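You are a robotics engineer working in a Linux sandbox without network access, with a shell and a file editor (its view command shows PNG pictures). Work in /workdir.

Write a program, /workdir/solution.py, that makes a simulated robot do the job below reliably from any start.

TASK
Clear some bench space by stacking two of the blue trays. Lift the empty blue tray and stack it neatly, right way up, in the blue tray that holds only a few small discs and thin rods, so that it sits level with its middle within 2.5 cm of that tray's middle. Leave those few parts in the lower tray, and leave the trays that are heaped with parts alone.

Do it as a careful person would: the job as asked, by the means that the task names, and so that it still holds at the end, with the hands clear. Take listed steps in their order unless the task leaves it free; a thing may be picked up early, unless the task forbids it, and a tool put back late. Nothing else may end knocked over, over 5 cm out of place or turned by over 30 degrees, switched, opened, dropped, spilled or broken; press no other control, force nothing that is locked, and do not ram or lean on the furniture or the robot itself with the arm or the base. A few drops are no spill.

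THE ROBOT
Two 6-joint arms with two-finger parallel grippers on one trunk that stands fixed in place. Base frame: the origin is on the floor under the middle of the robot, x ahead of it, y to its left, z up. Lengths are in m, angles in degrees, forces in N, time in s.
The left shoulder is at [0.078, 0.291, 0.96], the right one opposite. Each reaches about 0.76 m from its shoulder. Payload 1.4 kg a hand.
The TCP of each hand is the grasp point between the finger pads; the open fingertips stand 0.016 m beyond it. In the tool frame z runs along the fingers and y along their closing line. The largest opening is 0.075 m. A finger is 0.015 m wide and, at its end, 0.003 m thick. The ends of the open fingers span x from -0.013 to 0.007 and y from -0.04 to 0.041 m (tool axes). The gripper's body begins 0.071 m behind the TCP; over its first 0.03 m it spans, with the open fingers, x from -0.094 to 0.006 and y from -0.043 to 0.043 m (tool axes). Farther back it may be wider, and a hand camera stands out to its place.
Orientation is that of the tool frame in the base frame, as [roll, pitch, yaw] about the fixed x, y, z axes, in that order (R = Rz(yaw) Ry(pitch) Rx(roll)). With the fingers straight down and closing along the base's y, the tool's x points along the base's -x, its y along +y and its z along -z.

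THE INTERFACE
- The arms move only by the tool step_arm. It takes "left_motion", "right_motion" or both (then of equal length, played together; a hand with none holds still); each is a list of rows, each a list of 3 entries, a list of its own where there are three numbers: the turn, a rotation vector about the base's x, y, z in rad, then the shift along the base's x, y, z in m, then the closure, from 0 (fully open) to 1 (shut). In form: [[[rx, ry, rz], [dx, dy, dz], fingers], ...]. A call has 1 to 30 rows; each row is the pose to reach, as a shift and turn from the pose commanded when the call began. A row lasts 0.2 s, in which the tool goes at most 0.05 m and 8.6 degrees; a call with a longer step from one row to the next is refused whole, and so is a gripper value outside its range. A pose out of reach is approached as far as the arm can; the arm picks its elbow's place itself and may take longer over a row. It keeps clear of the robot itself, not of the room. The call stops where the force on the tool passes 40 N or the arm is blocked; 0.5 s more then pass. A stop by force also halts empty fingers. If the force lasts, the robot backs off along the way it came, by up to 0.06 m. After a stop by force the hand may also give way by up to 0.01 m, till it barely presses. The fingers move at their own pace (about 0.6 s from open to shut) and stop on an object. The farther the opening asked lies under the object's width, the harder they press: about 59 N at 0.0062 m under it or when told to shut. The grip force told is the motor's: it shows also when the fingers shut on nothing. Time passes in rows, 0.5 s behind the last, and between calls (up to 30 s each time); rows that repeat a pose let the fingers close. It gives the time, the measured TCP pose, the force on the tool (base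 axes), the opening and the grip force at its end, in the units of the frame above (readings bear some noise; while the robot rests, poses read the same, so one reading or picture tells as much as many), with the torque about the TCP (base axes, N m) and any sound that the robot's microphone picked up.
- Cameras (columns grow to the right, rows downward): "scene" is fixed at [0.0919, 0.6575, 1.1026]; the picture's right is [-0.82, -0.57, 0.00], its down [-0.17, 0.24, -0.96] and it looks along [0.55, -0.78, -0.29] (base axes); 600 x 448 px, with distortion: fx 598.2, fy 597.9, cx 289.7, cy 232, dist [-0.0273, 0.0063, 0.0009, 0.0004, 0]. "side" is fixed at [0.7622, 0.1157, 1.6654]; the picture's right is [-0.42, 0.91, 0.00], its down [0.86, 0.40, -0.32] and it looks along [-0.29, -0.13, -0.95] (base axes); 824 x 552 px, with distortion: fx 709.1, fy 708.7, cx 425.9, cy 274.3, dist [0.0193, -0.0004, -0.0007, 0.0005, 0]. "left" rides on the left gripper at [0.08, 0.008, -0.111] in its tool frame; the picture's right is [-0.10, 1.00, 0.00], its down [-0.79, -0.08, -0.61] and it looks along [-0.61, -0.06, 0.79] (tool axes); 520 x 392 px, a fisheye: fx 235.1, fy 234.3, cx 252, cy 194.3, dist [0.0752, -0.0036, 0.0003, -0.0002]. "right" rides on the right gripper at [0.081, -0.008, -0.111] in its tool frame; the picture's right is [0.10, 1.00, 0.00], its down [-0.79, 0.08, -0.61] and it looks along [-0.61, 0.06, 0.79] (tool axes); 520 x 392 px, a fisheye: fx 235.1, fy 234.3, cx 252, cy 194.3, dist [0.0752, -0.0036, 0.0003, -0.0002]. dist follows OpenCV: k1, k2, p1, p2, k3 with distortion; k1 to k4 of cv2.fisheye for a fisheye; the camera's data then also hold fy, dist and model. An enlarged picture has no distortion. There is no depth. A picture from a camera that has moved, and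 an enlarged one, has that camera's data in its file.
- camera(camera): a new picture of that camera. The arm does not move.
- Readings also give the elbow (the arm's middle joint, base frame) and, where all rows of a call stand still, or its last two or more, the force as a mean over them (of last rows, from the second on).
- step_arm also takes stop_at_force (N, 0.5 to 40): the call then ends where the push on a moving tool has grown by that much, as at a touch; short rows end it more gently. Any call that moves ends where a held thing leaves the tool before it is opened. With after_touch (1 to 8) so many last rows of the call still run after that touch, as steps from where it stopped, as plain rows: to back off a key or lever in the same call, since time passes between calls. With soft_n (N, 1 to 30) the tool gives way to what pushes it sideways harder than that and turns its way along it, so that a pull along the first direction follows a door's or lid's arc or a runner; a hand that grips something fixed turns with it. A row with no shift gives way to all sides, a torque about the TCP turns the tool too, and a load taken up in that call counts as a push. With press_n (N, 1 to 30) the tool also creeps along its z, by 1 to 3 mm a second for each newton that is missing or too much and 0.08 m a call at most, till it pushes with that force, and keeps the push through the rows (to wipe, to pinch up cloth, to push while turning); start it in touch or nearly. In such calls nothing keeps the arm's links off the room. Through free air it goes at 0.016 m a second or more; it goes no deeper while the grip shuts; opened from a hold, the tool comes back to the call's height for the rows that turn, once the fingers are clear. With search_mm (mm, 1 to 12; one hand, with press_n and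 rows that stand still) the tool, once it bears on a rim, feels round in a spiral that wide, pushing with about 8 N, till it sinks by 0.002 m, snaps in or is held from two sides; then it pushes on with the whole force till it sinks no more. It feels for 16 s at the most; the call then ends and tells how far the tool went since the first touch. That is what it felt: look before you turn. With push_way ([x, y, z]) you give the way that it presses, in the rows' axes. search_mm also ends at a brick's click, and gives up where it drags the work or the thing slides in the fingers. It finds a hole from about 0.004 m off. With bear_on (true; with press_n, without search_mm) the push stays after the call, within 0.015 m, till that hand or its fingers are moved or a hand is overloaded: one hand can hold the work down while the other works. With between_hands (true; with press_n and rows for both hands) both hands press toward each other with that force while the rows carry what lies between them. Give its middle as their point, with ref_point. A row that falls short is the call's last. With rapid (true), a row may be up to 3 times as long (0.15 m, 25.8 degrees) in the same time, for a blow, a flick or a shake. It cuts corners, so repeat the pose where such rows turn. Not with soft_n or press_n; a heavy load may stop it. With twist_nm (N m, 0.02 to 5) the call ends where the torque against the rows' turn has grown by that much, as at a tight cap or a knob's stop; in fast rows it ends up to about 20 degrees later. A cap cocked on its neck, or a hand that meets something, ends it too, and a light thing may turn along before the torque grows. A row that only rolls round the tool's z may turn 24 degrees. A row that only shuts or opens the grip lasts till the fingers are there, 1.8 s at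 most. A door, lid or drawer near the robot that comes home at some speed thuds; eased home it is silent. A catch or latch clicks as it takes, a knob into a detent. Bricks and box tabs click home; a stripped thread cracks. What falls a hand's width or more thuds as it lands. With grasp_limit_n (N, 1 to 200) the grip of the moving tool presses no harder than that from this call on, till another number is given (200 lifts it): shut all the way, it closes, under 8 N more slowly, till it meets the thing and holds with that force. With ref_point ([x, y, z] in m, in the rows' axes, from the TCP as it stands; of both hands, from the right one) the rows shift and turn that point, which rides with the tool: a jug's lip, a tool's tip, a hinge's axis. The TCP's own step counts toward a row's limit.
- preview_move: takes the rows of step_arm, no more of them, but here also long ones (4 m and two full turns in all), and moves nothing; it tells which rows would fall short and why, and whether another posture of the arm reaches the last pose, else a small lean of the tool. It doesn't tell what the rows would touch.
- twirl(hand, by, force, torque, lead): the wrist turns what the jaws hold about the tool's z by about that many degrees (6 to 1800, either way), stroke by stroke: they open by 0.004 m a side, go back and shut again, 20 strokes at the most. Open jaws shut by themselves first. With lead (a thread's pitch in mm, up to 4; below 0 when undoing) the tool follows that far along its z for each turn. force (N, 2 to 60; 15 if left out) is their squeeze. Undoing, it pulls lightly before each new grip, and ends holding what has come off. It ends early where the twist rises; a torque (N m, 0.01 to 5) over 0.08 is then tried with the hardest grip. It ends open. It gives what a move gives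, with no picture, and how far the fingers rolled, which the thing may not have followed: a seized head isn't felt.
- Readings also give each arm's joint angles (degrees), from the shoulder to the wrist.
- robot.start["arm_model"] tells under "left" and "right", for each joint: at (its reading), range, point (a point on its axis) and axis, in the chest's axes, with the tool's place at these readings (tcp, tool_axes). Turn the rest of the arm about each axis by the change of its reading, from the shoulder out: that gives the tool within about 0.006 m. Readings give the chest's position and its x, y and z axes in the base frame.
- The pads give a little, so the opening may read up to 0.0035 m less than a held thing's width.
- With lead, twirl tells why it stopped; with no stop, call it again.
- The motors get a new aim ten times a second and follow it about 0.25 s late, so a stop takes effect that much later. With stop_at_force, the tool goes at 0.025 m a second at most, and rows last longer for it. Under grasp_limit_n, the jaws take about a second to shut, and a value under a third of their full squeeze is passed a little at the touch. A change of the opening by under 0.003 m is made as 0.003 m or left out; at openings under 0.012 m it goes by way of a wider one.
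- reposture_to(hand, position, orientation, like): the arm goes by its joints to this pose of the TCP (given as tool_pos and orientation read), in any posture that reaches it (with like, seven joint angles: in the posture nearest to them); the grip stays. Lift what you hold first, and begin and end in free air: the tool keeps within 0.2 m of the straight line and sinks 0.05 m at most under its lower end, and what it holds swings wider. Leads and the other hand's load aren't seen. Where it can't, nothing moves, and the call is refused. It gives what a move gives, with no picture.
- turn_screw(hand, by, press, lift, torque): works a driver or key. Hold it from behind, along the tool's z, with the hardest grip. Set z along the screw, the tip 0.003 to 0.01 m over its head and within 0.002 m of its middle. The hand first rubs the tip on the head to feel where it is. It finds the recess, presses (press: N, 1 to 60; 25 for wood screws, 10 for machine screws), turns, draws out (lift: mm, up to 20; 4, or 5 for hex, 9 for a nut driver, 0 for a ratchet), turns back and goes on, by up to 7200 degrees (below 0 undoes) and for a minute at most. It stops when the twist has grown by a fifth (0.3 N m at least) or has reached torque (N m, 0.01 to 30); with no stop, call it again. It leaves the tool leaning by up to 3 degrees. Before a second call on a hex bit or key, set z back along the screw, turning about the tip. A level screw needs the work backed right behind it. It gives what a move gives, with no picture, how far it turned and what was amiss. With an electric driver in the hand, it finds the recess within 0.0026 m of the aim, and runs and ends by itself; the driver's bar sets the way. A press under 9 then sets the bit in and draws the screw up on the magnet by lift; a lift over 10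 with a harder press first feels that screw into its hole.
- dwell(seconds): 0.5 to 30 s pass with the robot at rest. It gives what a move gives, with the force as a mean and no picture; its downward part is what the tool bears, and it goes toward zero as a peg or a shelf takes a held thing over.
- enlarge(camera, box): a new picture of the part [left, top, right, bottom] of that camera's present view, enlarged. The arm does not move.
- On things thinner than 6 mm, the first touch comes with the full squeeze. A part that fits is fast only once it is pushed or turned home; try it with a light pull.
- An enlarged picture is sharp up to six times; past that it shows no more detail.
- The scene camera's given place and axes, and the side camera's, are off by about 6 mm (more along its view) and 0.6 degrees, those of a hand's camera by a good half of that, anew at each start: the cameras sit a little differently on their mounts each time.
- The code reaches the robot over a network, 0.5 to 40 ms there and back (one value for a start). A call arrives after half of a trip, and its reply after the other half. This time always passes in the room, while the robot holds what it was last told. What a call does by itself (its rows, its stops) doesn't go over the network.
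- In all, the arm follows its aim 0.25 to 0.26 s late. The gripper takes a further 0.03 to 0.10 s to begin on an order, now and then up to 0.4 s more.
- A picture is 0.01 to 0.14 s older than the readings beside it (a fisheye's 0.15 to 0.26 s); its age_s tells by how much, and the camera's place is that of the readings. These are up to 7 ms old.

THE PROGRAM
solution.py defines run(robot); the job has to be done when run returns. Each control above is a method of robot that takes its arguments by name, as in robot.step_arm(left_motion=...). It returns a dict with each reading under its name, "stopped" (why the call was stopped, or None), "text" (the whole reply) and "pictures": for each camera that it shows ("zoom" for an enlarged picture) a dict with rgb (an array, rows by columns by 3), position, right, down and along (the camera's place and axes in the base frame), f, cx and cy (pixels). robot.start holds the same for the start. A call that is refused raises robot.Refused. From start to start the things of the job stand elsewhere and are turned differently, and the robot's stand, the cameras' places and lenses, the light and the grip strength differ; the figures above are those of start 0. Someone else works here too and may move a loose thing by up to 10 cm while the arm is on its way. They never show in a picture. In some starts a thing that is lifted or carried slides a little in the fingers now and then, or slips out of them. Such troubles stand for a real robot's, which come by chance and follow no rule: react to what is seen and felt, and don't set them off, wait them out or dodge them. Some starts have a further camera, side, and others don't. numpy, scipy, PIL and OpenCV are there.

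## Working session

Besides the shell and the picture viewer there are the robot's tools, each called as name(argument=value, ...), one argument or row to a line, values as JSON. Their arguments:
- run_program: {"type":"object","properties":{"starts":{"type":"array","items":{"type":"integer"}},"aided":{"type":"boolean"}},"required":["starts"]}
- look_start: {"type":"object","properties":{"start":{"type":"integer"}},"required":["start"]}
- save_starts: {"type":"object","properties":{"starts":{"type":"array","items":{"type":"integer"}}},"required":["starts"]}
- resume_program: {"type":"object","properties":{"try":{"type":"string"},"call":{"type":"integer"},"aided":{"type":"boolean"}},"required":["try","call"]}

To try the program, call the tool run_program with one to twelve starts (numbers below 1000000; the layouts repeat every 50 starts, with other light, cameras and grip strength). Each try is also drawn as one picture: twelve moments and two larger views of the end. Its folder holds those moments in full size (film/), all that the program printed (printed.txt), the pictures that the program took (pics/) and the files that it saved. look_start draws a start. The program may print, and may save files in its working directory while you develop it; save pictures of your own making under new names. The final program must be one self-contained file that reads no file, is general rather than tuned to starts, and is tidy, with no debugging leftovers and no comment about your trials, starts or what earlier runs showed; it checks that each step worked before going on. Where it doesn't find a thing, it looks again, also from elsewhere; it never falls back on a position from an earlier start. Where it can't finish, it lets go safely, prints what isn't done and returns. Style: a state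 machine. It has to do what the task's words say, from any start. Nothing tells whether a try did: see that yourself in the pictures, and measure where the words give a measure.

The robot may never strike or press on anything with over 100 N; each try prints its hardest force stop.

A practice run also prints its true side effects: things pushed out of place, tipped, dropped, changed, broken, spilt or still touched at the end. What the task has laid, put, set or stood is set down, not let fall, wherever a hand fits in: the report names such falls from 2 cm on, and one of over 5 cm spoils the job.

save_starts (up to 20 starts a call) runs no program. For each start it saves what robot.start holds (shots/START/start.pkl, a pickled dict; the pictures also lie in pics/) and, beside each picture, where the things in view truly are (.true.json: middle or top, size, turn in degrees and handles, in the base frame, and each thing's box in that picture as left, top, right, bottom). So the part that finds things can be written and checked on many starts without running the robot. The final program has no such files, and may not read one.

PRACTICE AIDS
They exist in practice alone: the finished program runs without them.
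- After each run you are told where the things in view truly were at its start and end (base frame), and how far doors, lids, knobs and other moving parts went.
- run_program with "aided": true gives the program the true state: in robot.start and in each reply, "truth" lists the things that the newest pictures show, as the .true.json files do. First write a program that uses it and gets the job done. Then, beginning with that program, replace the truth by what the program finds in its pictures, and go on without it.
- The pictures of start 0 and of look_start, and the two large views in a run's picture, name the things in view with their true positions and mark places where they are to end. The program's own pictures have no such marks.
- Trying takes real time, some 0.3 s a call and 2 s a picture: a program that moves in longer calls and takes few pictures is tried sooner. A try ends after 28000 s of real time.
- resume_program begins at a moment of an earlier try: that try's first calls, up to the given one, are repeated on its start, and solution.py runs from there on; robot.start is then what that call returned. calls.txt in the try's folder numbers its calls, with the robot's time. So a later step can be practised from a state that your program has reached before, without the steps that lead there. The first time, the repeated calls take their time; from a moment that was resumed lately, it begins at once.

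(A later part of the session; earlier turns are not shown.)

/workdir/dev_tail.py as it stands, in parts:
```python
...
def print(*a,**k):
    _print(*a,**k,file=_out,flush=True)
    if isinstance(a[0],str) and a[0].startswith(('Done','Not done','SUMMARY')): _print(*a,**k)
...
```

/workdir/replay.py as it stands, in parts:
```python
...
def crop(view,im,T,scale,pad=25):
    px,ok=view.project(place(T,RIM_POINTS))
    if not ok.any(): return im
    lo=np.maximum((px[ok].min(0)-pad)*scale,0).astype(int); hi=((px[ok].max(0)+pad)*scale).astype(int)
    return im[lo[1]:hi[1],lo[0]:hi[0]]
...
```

run_program(
  starts=[40,41,42,43,44,45,46,47,48,49],
)

```text
start 40: the program ran to its end; ended at 69 s after 94 calls; force stops 0; side effects: none; picture: runs/035_start40/film.png
truly, at the start (base frame, m): spare tray middle [0.658, -0.118, 0.768], turned 135.0 degrees; kit tray middle [0.448, 0.091, 0.768], turned -16.0 degrees; wired heater core middle [0.447, 0.155, 0.756], turned 75.0 degrees; wired heater core middle [0.454, 0.191, 0.756], turned 71.0 degrees; wired heater core middle [0.44, 0.119, 0.757], turned 79.0 degrees; insulating sleeve middle [0.497, 0.051, 0.755], turned 66.0 degrees; insulating sleeve middle [0.49, 0.025, 0.755], turned 75.0 degrees; insulating sleeve middle [0.483, -0.001, 0.755], turned 84.0 degrees
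truly, at the end (base frame, m): spare tray middle [0.445, 0.089, 0.796], turned 164.0 degrees; kit tray middle [0.444, 0.088, 0.768], turned -16.0 degrees
Done: the empty tray sits level in the tray with the few parts.

start 41: the program ran to its end; ended at 80 s after 110 calls; force stops 0; side effects: none; picture: runs/035_start41/film.png
truly, at the start (base frame, m): spare tray middle [0.669, -0.134, 0.768], turned 135.0 degrees; kit tray middle [0.491, 0.163, 0.768], turned -38.0 degrees; insulating sleeve middle [0.489, 0.065, 0.755], turned 62.0 degrees; insulating sleeve middle [0.505, 0.087, 0.755], turned 53.0 degrees; wired heater core middle [0.494, 0.193, 0.757], turned 57.0 degrees; insulating sleeve middle [0.522, 0.108, 0.755], turned 44.0 degrees; wired heater core middle [0.515, 0.224, 0.757], turned 53.0 degrees; wired heater core middle [0.535, 0.255, 0.757], turned 49.0 degrees
truly, at the end (base frame, m): spare tray middle [0.488, 0.163, 0.796], turned 142.0 degrees; kit tray middle [0.488, 0.163, 0.768], turned -38.0 degrees
Done: the empty tray sits level in the tray with the few parts.

start 42: the program ran to its end; ended at 83 s after 104 calls; force stops 0; side effects: none; picture: runs/035_start42/film.png
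truly, at the start (base frame, m): spare tray middle [0.612, -0.132, 0.768], turned 135.0 degrees; kit tray middle [0.441, 0.18, 0.768], turned -142.0 degrees; insulating sleeve middle [0.38, 0.164, 0.755], turned -60.0 degrees; insulating sleeve middle [0.363, 0.185, 0.755], turned -51.0 degrees; insulating sleeve middle [0.346, 0.206, 0.755], turned -42.0 degrees; wired heater core middle [0.468, 0.171, 0.757], turned -47.0 degrees; wired heater core middle [0.494, 0.143, 0.757], turned -51.0 degrees; wired heater core middle [0.519, 0.116, 0.757], turned -55.0 degrees; disc tub lid middle [0.728, 0.12, 0.798], turned -45.0 degrees; disc tub middle [0.728, 0.12, 0.775], turned -45.0 degrees; plastic shell middle [0.669, 0.45, 0.869], turned 45.0 degrees; fibre wick middle [0.738, 0.383, 0.867], turned 45.0 degrees
truly, at the end (base frame, m): spare tray middle [0.441, 0.18, 0.796], turned -142.0 degrees; kit tray middle [0.441, 0.18, 0.768], turned -142.0 degrees; top left small parts cabinet drawer middle [0.7, 0.481, 0.984], slid to 0.0 (shut 0.0, open 0.125)
truly, parts that move: top left small parts cabinet drawer slides from 0 (shut) to 125 (open) mm: 0 at the start, 0 to 0 on the way, 0 at the end
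Done: the empty tray sits level in the tray with the few parts.

start 43: the program ran to its end; ended at 75 s after 97 calls; force stops 0; side effects: none; picture: runs/035_start43/film.png
truly, at the start (base frame, m): spare tray middle [0.581, -0.127, 0.768], turned 135.0 degrees; kit tray middle [0.412, 0.168, 0.768], turned -68.0 degrees; insulating sleeve middle [0.36, 0.084, 0.755], turned 32.0 degrees; insulating sleeve middle [0.386, 0.094, 0.755], turned 23.0 degrees; insulating sleeve middle [0.411, 0.104, 0.755], turned 14.0 degrees; wired heater core middle [0.43, 0.192, 0.757], turned 27.0 degrees; burnt silicone disc middle [0.446, 0.123, 0.756], turned 12.0 degrees; wired heater core middle [0.463, 0.208, 0.756], turned 23.0 degrees; wired heater core middle [0.496, 0.224, 0.756], turned 19.0 degrees
truly, at the end (base frame, m): spare tray middle [0.408, 0.17, 0.797], turned 111.0 degrees; kit tray middle [0.408, 0.17, 0.768], turned -68.0 degrees; top left small parts cabinet drawer middle [0.7, 0.481, 0.984], slid to 0.0 (shut 0.0, open 0.125)
truly, parts that move: top left small parts cabinet drawer slides from 0 (shut) to 125 (open) mm: 0 at the start, 0 to 0 on the way, 0 at the end; middle left small parts cabinet drawer slides from 0 (shut) to 125 (open) mm: 0 at the start, 0 to 0 on the way, 0 at the end; bottom left small parts cabinet drawer slides from 0 (shut) to 125 (open) mm: 0 at the start, 0 to 0 on the way, 0 at the end; bottom second small parts cabinet drawer slides from 0 (shut) to 125 (open) mm: 0 at the start, 0 to 0 on the way, 0 at the end; middle second small parts cabinet drawer slides from 0 (shut) to 125 (open) mm: 0 at the start, 0 to 0 on the way, 0 at the end; top second small parts cabinet drawer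 slides from 0 (shut) to 125 (open) mm: 0 at the start, 0 to 0 on the way, 0 at the end
Done: the empty tray sits level in the tray with the few parts.

start 44: the program ran to its end; ended at 90 s after 120 calls; force stops 0; side effects: none; picture: runs/035_start44/film.png
truly, at the start (base frame, m): spare tray middle [0.612, -0.084, 0.768], turned 135.0 degrees; kit tray middle [0.417, 0.107, 0.768], turned 41.0 degrees; wired heater core middle [0.362, 0.142, 0.757], turned 132.0 degrees; wired heater core middle [0.336, 0.167, 0.757], turned 128.0 degrees; wired heater core middle [0.389, 0.116, 0.757], turned 136.0 degrees; insulating sleeve middle [0.477, 0.127, 0.755], turned 123.0 degrees; insulating sleeve middle [0.495, 0.107, 0.755], turned 132.0 degrees; insulating sleeve middle [0.513, 0.086, 0.755], turned 141.0 degrees; disc tub lid middle [0.728, 0.12, 0.798], turned -45.0 degrees; disc tub middle [0.728, 0.12, 0.775], turned -45.0 degrees; plastic shell middle [0.669, 0.45, 0.869], turned 45.0 degrees; fibre wick middle [0.738, 0.383, 0.867], turned 45.0 degrees
truly, at the end (base frame, m): spare tray middle [0.417, 0.104, 0.796], turned -139.0 degrees; kit tray middle [0.417, 0.104, 0.768], turned 41.0 degrees; top left small parts cabinet drawer middle [0.7, 0.481, 0.984], slid to 0.0 (shut 0.0, open 0.125)
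truly, parts that move: top left small parts cabinet drawer slides from 0 (shut) to 125 (open) mm: 0 at the start, 0 to 0 on the way, 0 at the end
Done: the empty tray sits level in the tray with the few parts.

start 45: the program ran to its end; ended at 98 s after 133 calls; force stops 0; side effects: none; picture: runs/035_start45/film.png
truly, at the start (base frame, m): spare tray middle [0.594, -0.128, 0.768], turned 135.0 degrees; kit tray middle [0.446, 0.173, 0.768], turned -90.0 degrees; insulating sleeve middle [0.368, 0.115, 0.755], turned 10.0 degrees; insulating sleeve middle [0.395, 0.115, 0.755], turned 1.0 degrees; insulating sleeve middle [0.422, 0.115, 0.755], turned -8.0 degrees; wired heater core middle [0.471, 0.189, 0.757], turned 5.0 degrees; wired heater core middle [0.508, 0.193, 0.756], turned 1.0 degrees; wired heater core middle [0.545, 0.196, 0.756], turned -3.0 degrees; disc tub lid middle [0.728, 0.12, 0.798], turned -45.0 degrees; disc tub middle [0.728, 0.12, 0.775], turned -45.0 degrees; plastic shell middle [0.669, 0.451, 0.869], turned 45.0 degrees; fibre wick middle [0.738, 0.383, 0.867], turned 45.0 degrees
truly, at the end (base frame, m): spare tray middle [0.448, 0.183, 0.797], turned 91.0 degrees; kit tray middle [0.447, 0.183, 0.768], turned -89.0 degrees; top left small parts cabinet drawer middle [0.7, 0.482, 0.984], slid to 0.0 (shut 0.0, open 0.125)
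truly, parts that move: top left small parts cabinet drawer slides from 0 (shut) to 125 (open) mm: 0 at the start, 0 to 0 on the way, 0 at the end; middle second small parts cabinet drawer slides from 0 (shut) to 125 (open) mm: 0 at the start, 0 to 0 on the way, 0 at the end; bottom second small parts cabinet drawer slides from 0 (shut) to 125 (open) mm: 0 at the start, 0 to 0 on the way, 0 at the end; middle left small parts cabinet drawer slides from 0 (shut) to 125 (open) mm: 0 at the start, 0 to 0 on the way, 0 at the end; bottom left small parts cabinet drawer slides from 0 (shut) to 125 (open) mm: 0 at the start, 0 to 0 on the way, 0 at the end; top second small parts cabinet drawer slides from 0 (shut) to 125 (open) mm: 0 at the start, 0 to 0 on the way, 0 at the end; bottom third small parts cabinet drawer slides from 0 (shut) to 125 (open) mm: 0 at the start, 0 to 0 on the way, 0 at the end; middle third small parts cabinet drawer slides from 0 (shut) to 125 (open) mm: 0 at the start, 0 to 0 on the way, 0 at the end
Done: the empty tray sits level in the tray with the few parts.

start 46: the program ran to its end; ended at 75 s after 97 calls; force stops 0; side effects: none; picture: runs/035_start46/film.png
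truly, at the start (base frame, m): spare tray middle [0.632, -0.062, 0.768], turned 135.0 degrees; kit tray middle [0.484, 0.142, 0.768], turned -36.0 degrees; wired heater core middle [0.486, 0.172, 0.757], turned 59.0 degrees; insulating sleeve middle [0.484, 0.044, 0.755], turned 64.0 degrees; insulating sleeve middle [0.5, 0.066, 0.755], turned 55.0 degrees; wired heater core middle [0.506, 0.203, 0.757], turned 55.0 degrees; insulating sleeve middle [0.516, 0.088, 0.755], turned 46.0 degrees; burnt silicone disc middle [0.537, 0.122, 0.756], turned 44.0 degrees; wired heater core middle [0.525, 0.235, 0.757], turned 51.0 degrees
truly, at the end (base frame, m): spare tray middle [0.481, 0.143, 0.797], turned 144.0 degrees; kit tray middle [0.48, 0.142, 0.768], turned -37.0 degrees
Done: the empty tray sits level in the tray with the few parts.

start 47: the program ran to its end; ended at 156 s after 227 calls; force stops 0; side effects: none; picture: runs/035_start47/film.png
truly, at the start (base frame, m): spare tray middle [0.596, -0.146, 0.768], turned 135.0 degrees; kit tray middle [0.414, 0.143, 0.768], turned -82.0 degrees; insulating sleeve middle [0.344, 0.074, 0.755], turned 18.0 degrees; insulating sleeve middle [0.371, 0.078, 0.755], turned 9.0 degrees; insulating sleeve middle [0.398, 0.082, 0.755], turned 0.0 degrees; wired heater core middle [0.437, 0.162, 0.757], turned 13.0 degrees; burnt silicone disc middle [0.437, 0.091, 0.756], turned -2.0 degrees; wired heater core middle [0.473, 0.17, 0.756], turned 9.0 degrees; wired heater core middle [0.509, 0.178, 0.756], turned 5.0 degrees
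truly, at the end (base frame, m): spare tray middle [0.411, 0.147, 0.796], turned 98.0 degrees; kit tray middle [0.411, 0.147, 0.768], turned -82.0 degrees; top left small parts cabinet drawer middle [0.7, 0.481, 0.984], slid to 0.0 (shut 0.0, open 0.125)
truly, parts that move: top left small parts cabinet drawer slides from 0 (shut) to 125 (open) mm: 0 at the start, 0 to 0 on the way, 0 at the end; middle left small parts cabinet drawer slides from 0 (shut) to 125 (open) mm: 0 at the start, 0 to 0 on the way, 0 at the end; bottom left small parts cabinet drawer slides from 0 (shut) to 125 (open) mm: 0 at the start, 0 to 0 on the way, 0 at the end; middle second small parts cabinet drawer slides from 0 (shut) to 125 (open) mm: 0 at the start, 0 to 0 on the way, 0 at the end; bottom second small parts cabinet drawer slides from 0 (shut) to 125 (open) mm: 0 at the start, 0 to 0 on the way, 0 at the end; top second small parts cabinet drawer slides from 0 (shut) to 125 (open) mm: 0 at the start, 0 to 0 on the way, 0 at the end
Done: the empty tray sits level in the tray with the few parts.

start 48: the program ran to its end; ended at 72 s after 93 calls; force stops 0; side effects: none; picture: runs/035_start48/film.png
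truly, at the start (base frame, m): spare tray middle [0.659, -0.076, 0.768], turned 135.0 degrees; kit tray middle [0.445, 0.107, 0.768], turned -60.0 degrees; insulating sleeve middle [0.406, 0.018, 0.755], turned 40.0 degrees; wired heater core middle [0.459, 0.134, 0.757], turned 35.0 degrees; insulating sleeve middle [0.429, 0.031, 0.755], turned 31.0 degrees; insulating sleeve middle [0.453, 0.045, 0.755], turned 22.0 degrees; wired heater core middle [0.49, 0.155, 0.757], turned 31.0 degrees; wired heater core middle [0.52, 0.176, 0.757], turned 27.0 degrees
truly, at the end (base frame, m): spare tray middle [0.441, 0.108, 0.796], turned 119.0 degrees; kit tray middle [0.441, 0.109, 0.768], turned -61.0 degrees
Done: the empty tray sits level in the tray with the few parts.

start 49: the program ran to its end; ended at 92 s after 123 calls; force stops 0; side effects: none; picture: runs/035_start49/film.png
truly, at the start (base frame, m): spare tray middle [0.605, -0.124, 0.768], turned 135.0 degrees; kit tray middle [0.47, 0.18, 0.768], turned -69.0 degrees; insulating sleeve middle [0.417, 0.097, 0.755], turned 31.0 degrees; insulating sleeve middle [0.442, 0.107, 0.755], turned 22.0 degrees; insulating sleeve middle [0.467, 0.116, 0.755], turned 13.0 degrees; wired heater core middle [0.487, 0.203, 0.757], turned 26.0 degrees; wired heater core middle [0.52, 0.22, 0.757], turned 22.0 degrees; wired heater core middle [0.553, 0.236, 0.757], turned 18.0 degrees; disc tub lid middle [0.728, 0.12, 0.798], turned -45.0 degrees; disc tub middle [0.728, 0.12, 0.775], turned -45.0 degrees; plastic shell middle [0.669, 0.45, 0.869], turned 45.0 degrees; fibre wick middle [0.738, 0.383, 0.867], turned 45.0 degrees
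truly, at the end (base frame, m): spare tray middle [0.468, 0.183, 0.796], turned 111.0 degrees; kit tray middle [0.467, 0.183, 0.768], turned -69.0 degrees; top left small parts cabinet drawer middle [0.7, 0.481, 0.984], slid to 0.0 (shut 0.0, open 0.125)
truly, parts that move: top left small parts cabinet drawer slides from 0 (shut) to 125 (open) mm: 0 at the start, 0 to 0 on the way, 0 at the end; middle second small parts cabinet drawer slides from 0 (shut) to 125 (open) mm: 0 at the start, 0 to 0 on the way, 0 at the end; middle left small parts cabinet drawer slides from 0 (shut) to 125 (open) mm: 0 at the start, 0 to 0 on the way, 0 at the end; bottom left small parts cabinet drawer slides from 0 (shut) to 125 (open) mm: 0 at the start, 0 to 0 on the way, 0 at the end; bottom second small parts cabinet drawer slides from 0 (shut) to 125 (open) mm: 0 at the start, 0 to 0 on the way, 0 at the end; top second small parts cabinet drawer slides from 0 (shut) to 125 (open) mm: 0 at the start, 0 to 0 on the way, 0 at the end; bottom third small parts cabinet drawer slides from 0 (shut) to 125 (open) mm: 0 at the start, 0 to 0 on the way, 0 at the end; middle third small parts cabinet drawer slides from 0 (shut) to 125 (open) mm: 0 at the start, 0 to 0 on the way, 0 at the end
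Done: the empty tray sits level in the tray with the few parts.
```

View /workdir/runs/035_start47/film.png

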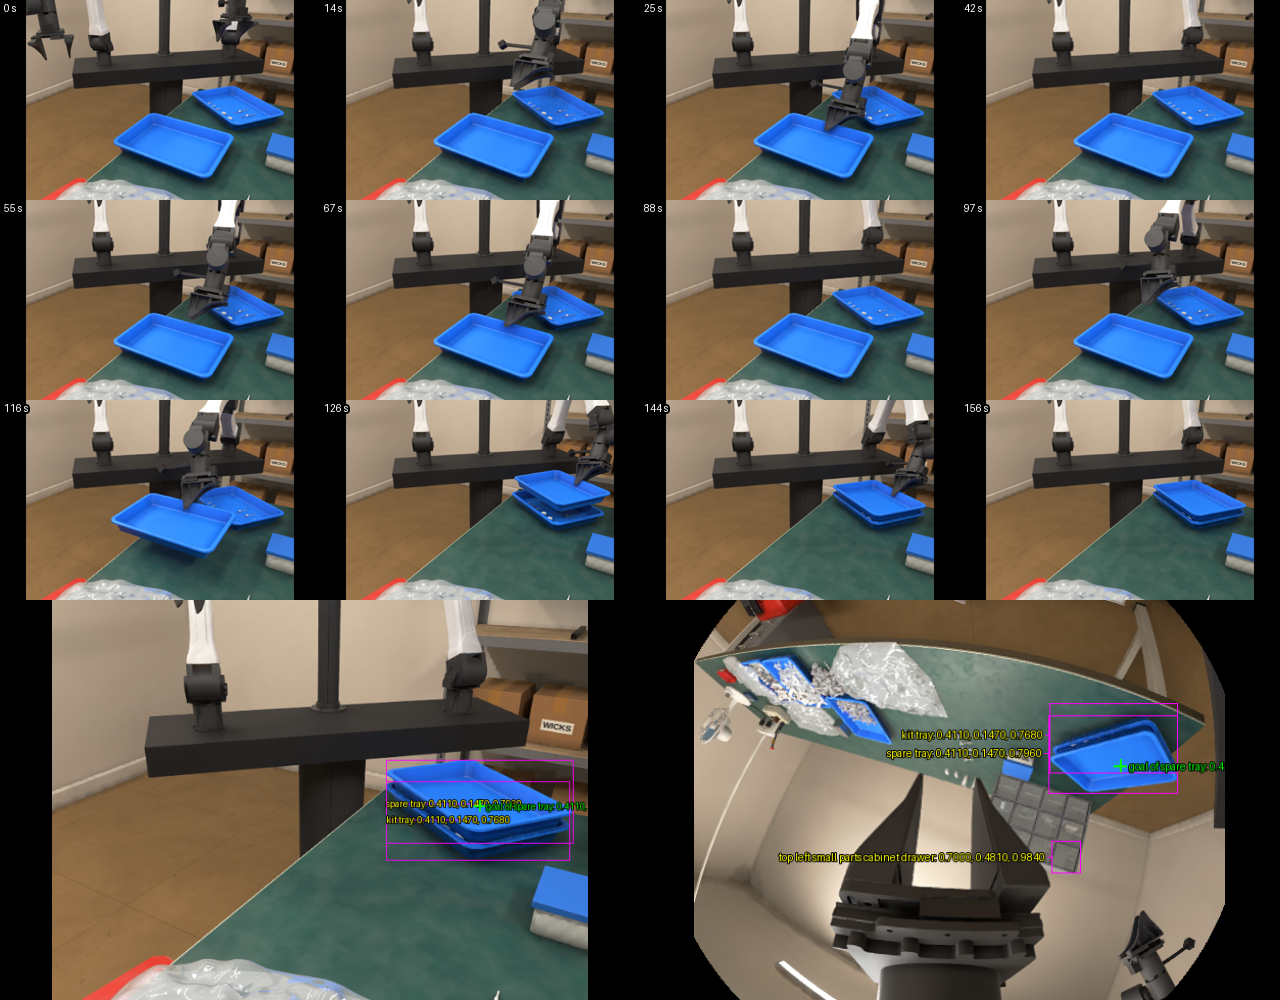

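View /workdir/runs/035_start45/film.png

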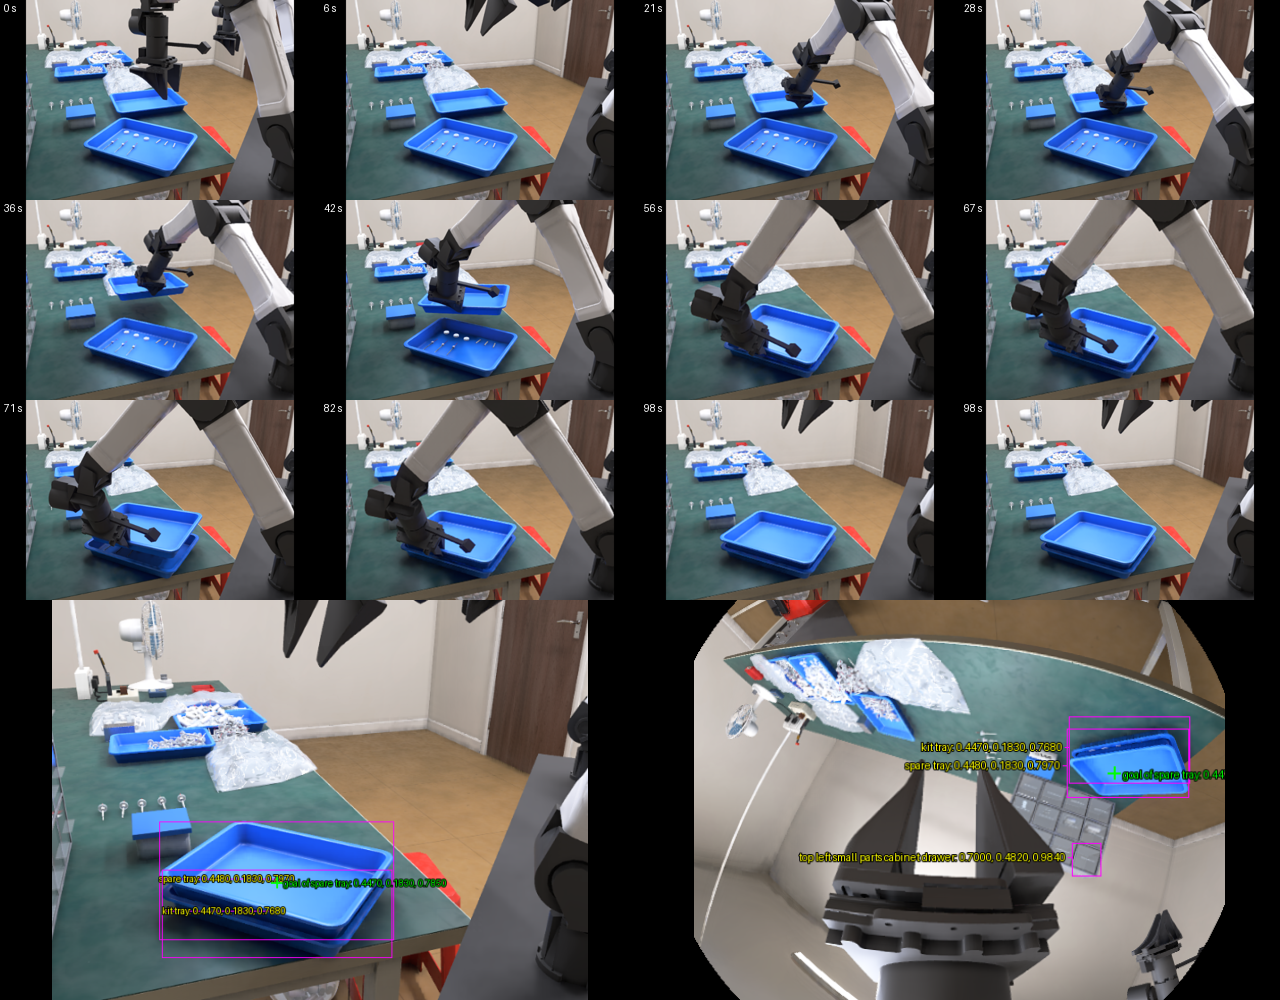

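```bash
cd /workdir && ls runs/035_start47; head -c 1500 runs/035_start47/calls.txt; echo; grep -v camera runs/035_start47/calls.txt | cut -c1-110 | tr '\n' ';' | cut -c1-4000; cmp solution.py good_v3.py && echo same
```

```text
calls.txt
film
film.png
pics
printed.txt
solution.py
1 2.8 s step_arm
2 5.3 s step_arm
3 6.3 s dwell
4 6.4 s camera
5 6.4 s camera
6 6.6 s camera
7 6.8 s camera
8 9.7 s preview_move
9 14.1 s step_arm
10 15.0 s step_arm
11 16.0 s dwell
12 16.0 s camera
13 16.1 s camera
14 16.1 s camera
15 16.1 s camera
16 17.9 s step_arm
17 18.7 s step_arm
18 19.7 s dwell
19 19.7 s camera
20 19.8 s camera
21 19.8 s camera
22 19.8 s camera
23 21.4 s step_arm
24 22.4 s dwell
25 22.4 s camera
26 22.4 s camera
27 22.5 s camera
28 22.5 s camera
29 24.2 s step_arm
30 25.2 s dwell
31 25.2 s camera
32 25.2 s camera
33 25.3 s camera
34 25.3 s camera
35 26.5 s step_arm
36 27.3 s step_arm
37 28.1 s step_arm
38 29.1 s dwell
39 29.1 s camera
40 29.1 s camera
41 29.1 s camera
42 29.2 s camera
43 30.4 s step_arm
44 31.1 s step_arm
45 31.8 s step_arm
46 32.8 s dwell
47 32.9 s camera
48 32.9 s camera
49 32.9 s camera
50 33.0 s camera
51 34.4 s step_arm
52 35.3 s step_arm
53 36.5 s step_arm
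54 37.4 s step_arm
55 41.9 s step_arm
56 42.9 s dwell
57 43.0 s camera
58 43.0 s camera
59 43.0 s camera
60 43.1 s camera
61 44.2 s preview_move
62 48.6 s step_arm
63 49.5 s step_arm
64 50.5 s dwell
65 50.6 s camera
66 50.6 s camera
67 50.6 s camera
68 50.6 s camera
69 52.5 s step_arm
70 53.2 s step_arm
71 54.0 s step_arm
72 55.0 s dwell
73 55.0 s camera
74 55.0 s camera
75 55.1 s camera
76 55.1 s camera
77 56.8 s step_arm
78 57.5 s step_arm
79 58.2 s step_arm
80 59.3 s dwell
81 59.3 s camera
82 59.3 s camera
83 59.3 s camera
84 59.4 s camera
85 60.6 s step_arm
86 61.4 s step_
1 2.8 s step_arm;2 5.3 s step_arm;3 6.3 s dwell;8 9.7 s preview_move;9 14.1 s step_arm;10 15.0 s step_arm;11 16.0 s dwell;16 17.9 s step_arm;17 18.7 s step_arm;18 19.7 s dwell;23 21.4 s step_arm;24 22.4 s dwell;29 24.2 s step_arm;30 25.2 s dwell;35 26.5 s step_arm;36 27.3 s step_arm;37 28.1 s step_arm;38 29.1 s dwell;43 30.4 s step_arm;44 31.1 s step_arm;45 31.8 s step_arm;46 32.8 s dwell;51 34.4 s step_arm;52 35.3 s step_arm;53 36.5 s step_arm;54 37.4 s step_arm;55 41.9 s step_arm;56 42.9 s dwell;61 44.2 s preview_move;62 48.6 s step_arm;63 49.5 s step_arm;64 50.5 s dwell;69 52.5 s step_arm;70 53.2 s step_arm;71 54.0 s step_arm;72 55.0 s dwell;77 56.8 s step_arm;78 57.5 s step_arm;79 58.2 s step_arm;80 59.3 s dwell;85 60.6 s step_arm;86 61.4 s step_arm;87 62.1 s step_arm;88 63.1 s dwell;93 64.5 s step_arm;94 65.2 s step_arm;95 66.0 s step_arm;96 67.0 s dwell;101 68.8 s step_arm;102 69.6 s step_arm;103 70.3 s step_arm;104 71.3 s dwell;109 72.7 s step_arm;110 73.4 s step_arm;111 74.1 s step_arm;112 75.2 s dwell;117 76.5 s step_arm;118 77.2 s step_arm;119 77.9 s step_arm;120 79.0 s dwell;125 80.5 s step_arm;126 81.4 s step_arm;127 82.6 s step_arm;128 83.5 s step_arm;129 88.0 s step_arm;130 89.1 s dwell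;135 90.3 s preview_move;136 90.3 s preview_move;137 94.8 s step_arm;138 95.8 s step_arm;139 96.8 s dwell;144 98.7 s step_arm;145 99.7 s step_arm;146 100.4 s step_arm;147 101.4 s dwell;152 103.1 s step_arm;153 103.8 s step_arm;154 104.6 s step_arm;155 105.6 s dwell;160 107.4 s step_arm;161 108.3 s step_arm;162 109.0 s step_arm;163 110.0 s dwell;168 112.2 s step_arm;169 114.1 s step_arm;170 115.2 s step_arm;171 116.2 s dwell;176 119.2 s step_arm;177 120.2 s step_arm;178 121.2 s dwell;183 124.0 s step_arm;184 124.8 s step_arm;185 125.8 s dwell;190 127.5 s step_arm;191 128.3 s step_arm;192 129.4 s dwell;197 131.7 s step_arm;198 132.4 s step_arm;199 133.7 s step_arm;200 134.7 s step_arm;201 135.4 s step_arm;202 136.7 s step_arm;203 137.4 s step_arm;204 138.2 s step_arm;205 139.1 s step_arm;206 139.8 s step_arm;207 140.6 s step_arm;208 141.5 s step_arm;209 142.2 s step_arm;210 143.1 s step_arm;211 144.2 s dwell;216 145.4 s step_arm;217 147.4 s step_arm;218 148.3 s step_arm;219 149.2 s step_arm;220 150.4 s step_arm;221 151.3 s step_arm;222 154.4 s step_arm;223 155.4 s dwell;
same
```

```bash
cd /workdir && python - <<'E'
import glob,itertools
for d in sorted(glob.glob('runs/034_*')+glob.glob('runs/035_*')):
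    c=[l.split()[3] for l in open(d+'/calls.txt') if len(l.split())>3 and l.split()[3]!='camera']
    out=[]
    for k,g in itertools.groupby(c):
        n=len(list(g)); out.append({'step_arm':str(n),'dwell':'|','preview_move':'P'}.get(k,k))
    print(d[5:],''.join(out))
E
cat runs/035_start4*/printed.txt | sort | uniq -c; diff solution.py runs/035_start49/solution.py && echo "final = tried"; grep -c "DEV" solution.py
```

```text
034_start113 2|P2|2|3|2|3|2|2|3|14|7|
034_start125 2|P2|3|1|2|3|2|2|2|14|7|
034_start134 2|P2|2|2|1|3|2|2|2|14|7|
034_start163 2|P2|2|1|3|3|2|2|3|15|7|
035_start40 2|P2|2|1|1|3|2|2|3|13|7|
035_start41 2|P2|2|2|1|3|2|2|2|3|3|13|7|
035_start42 2|P2|2|3|3|3|2|2|1|2|14|7|
035_start43 2|P2|2|3|3|3|2|2|2|13|7|
035_start44 2|P2|5|P2|2|2|3|3|2|2|3|2|11|7|
035_start45 2|P2|3|2|3|2|3|2|2|3|14|3|14|7|
035_start46 2|P2|3|3|3|3|2|2|2|12|7|
035_start47 2|P2|2|1|1|3|3|5|P2|3|3|3|3|3|3|3|5|P2|3|3|3|3|2|2|2|14|7|
035_start48 2|P2|3|1|2|3|2|2|3|10|7|
035_start49 2|P2|2|5|P2|3|3|1|3|2|2|3|14|7|
     10 Done: the empty tray sits level in the tray with the few parts.
final = tried
0
```

```bash
cd /workdir && ls runs/035_start44/film | head -20; python - <<'E'
from PIL import Image
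a=[Image.open('runs/035_start%d/film.png'%k).crop((0,0,1280,400)) for k in (44,49)]
m=Image.new('RGB',(1280,800))
for i,x in enumerate(a): m.paste(x,(0,400*i))
m.save('pics/m.png')
E
```

```text
00_0s.png
01_6s.png
02_24s.png
03_30s.png
04_35s.png
05_43s.png
06_54s.png
07_59s.png
08_66s.png
09_76s.png
10_90s.png
11_90s.png
```

View /workdir/pics/m.png

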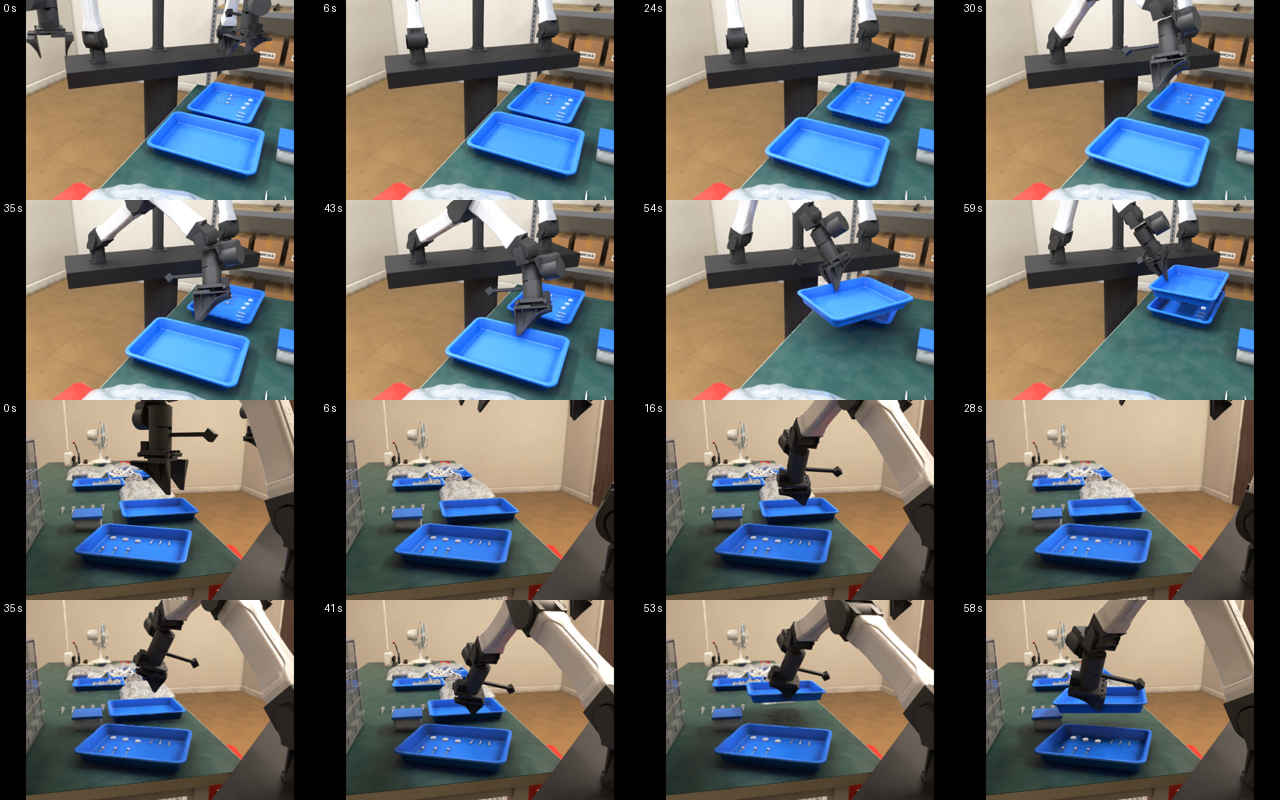

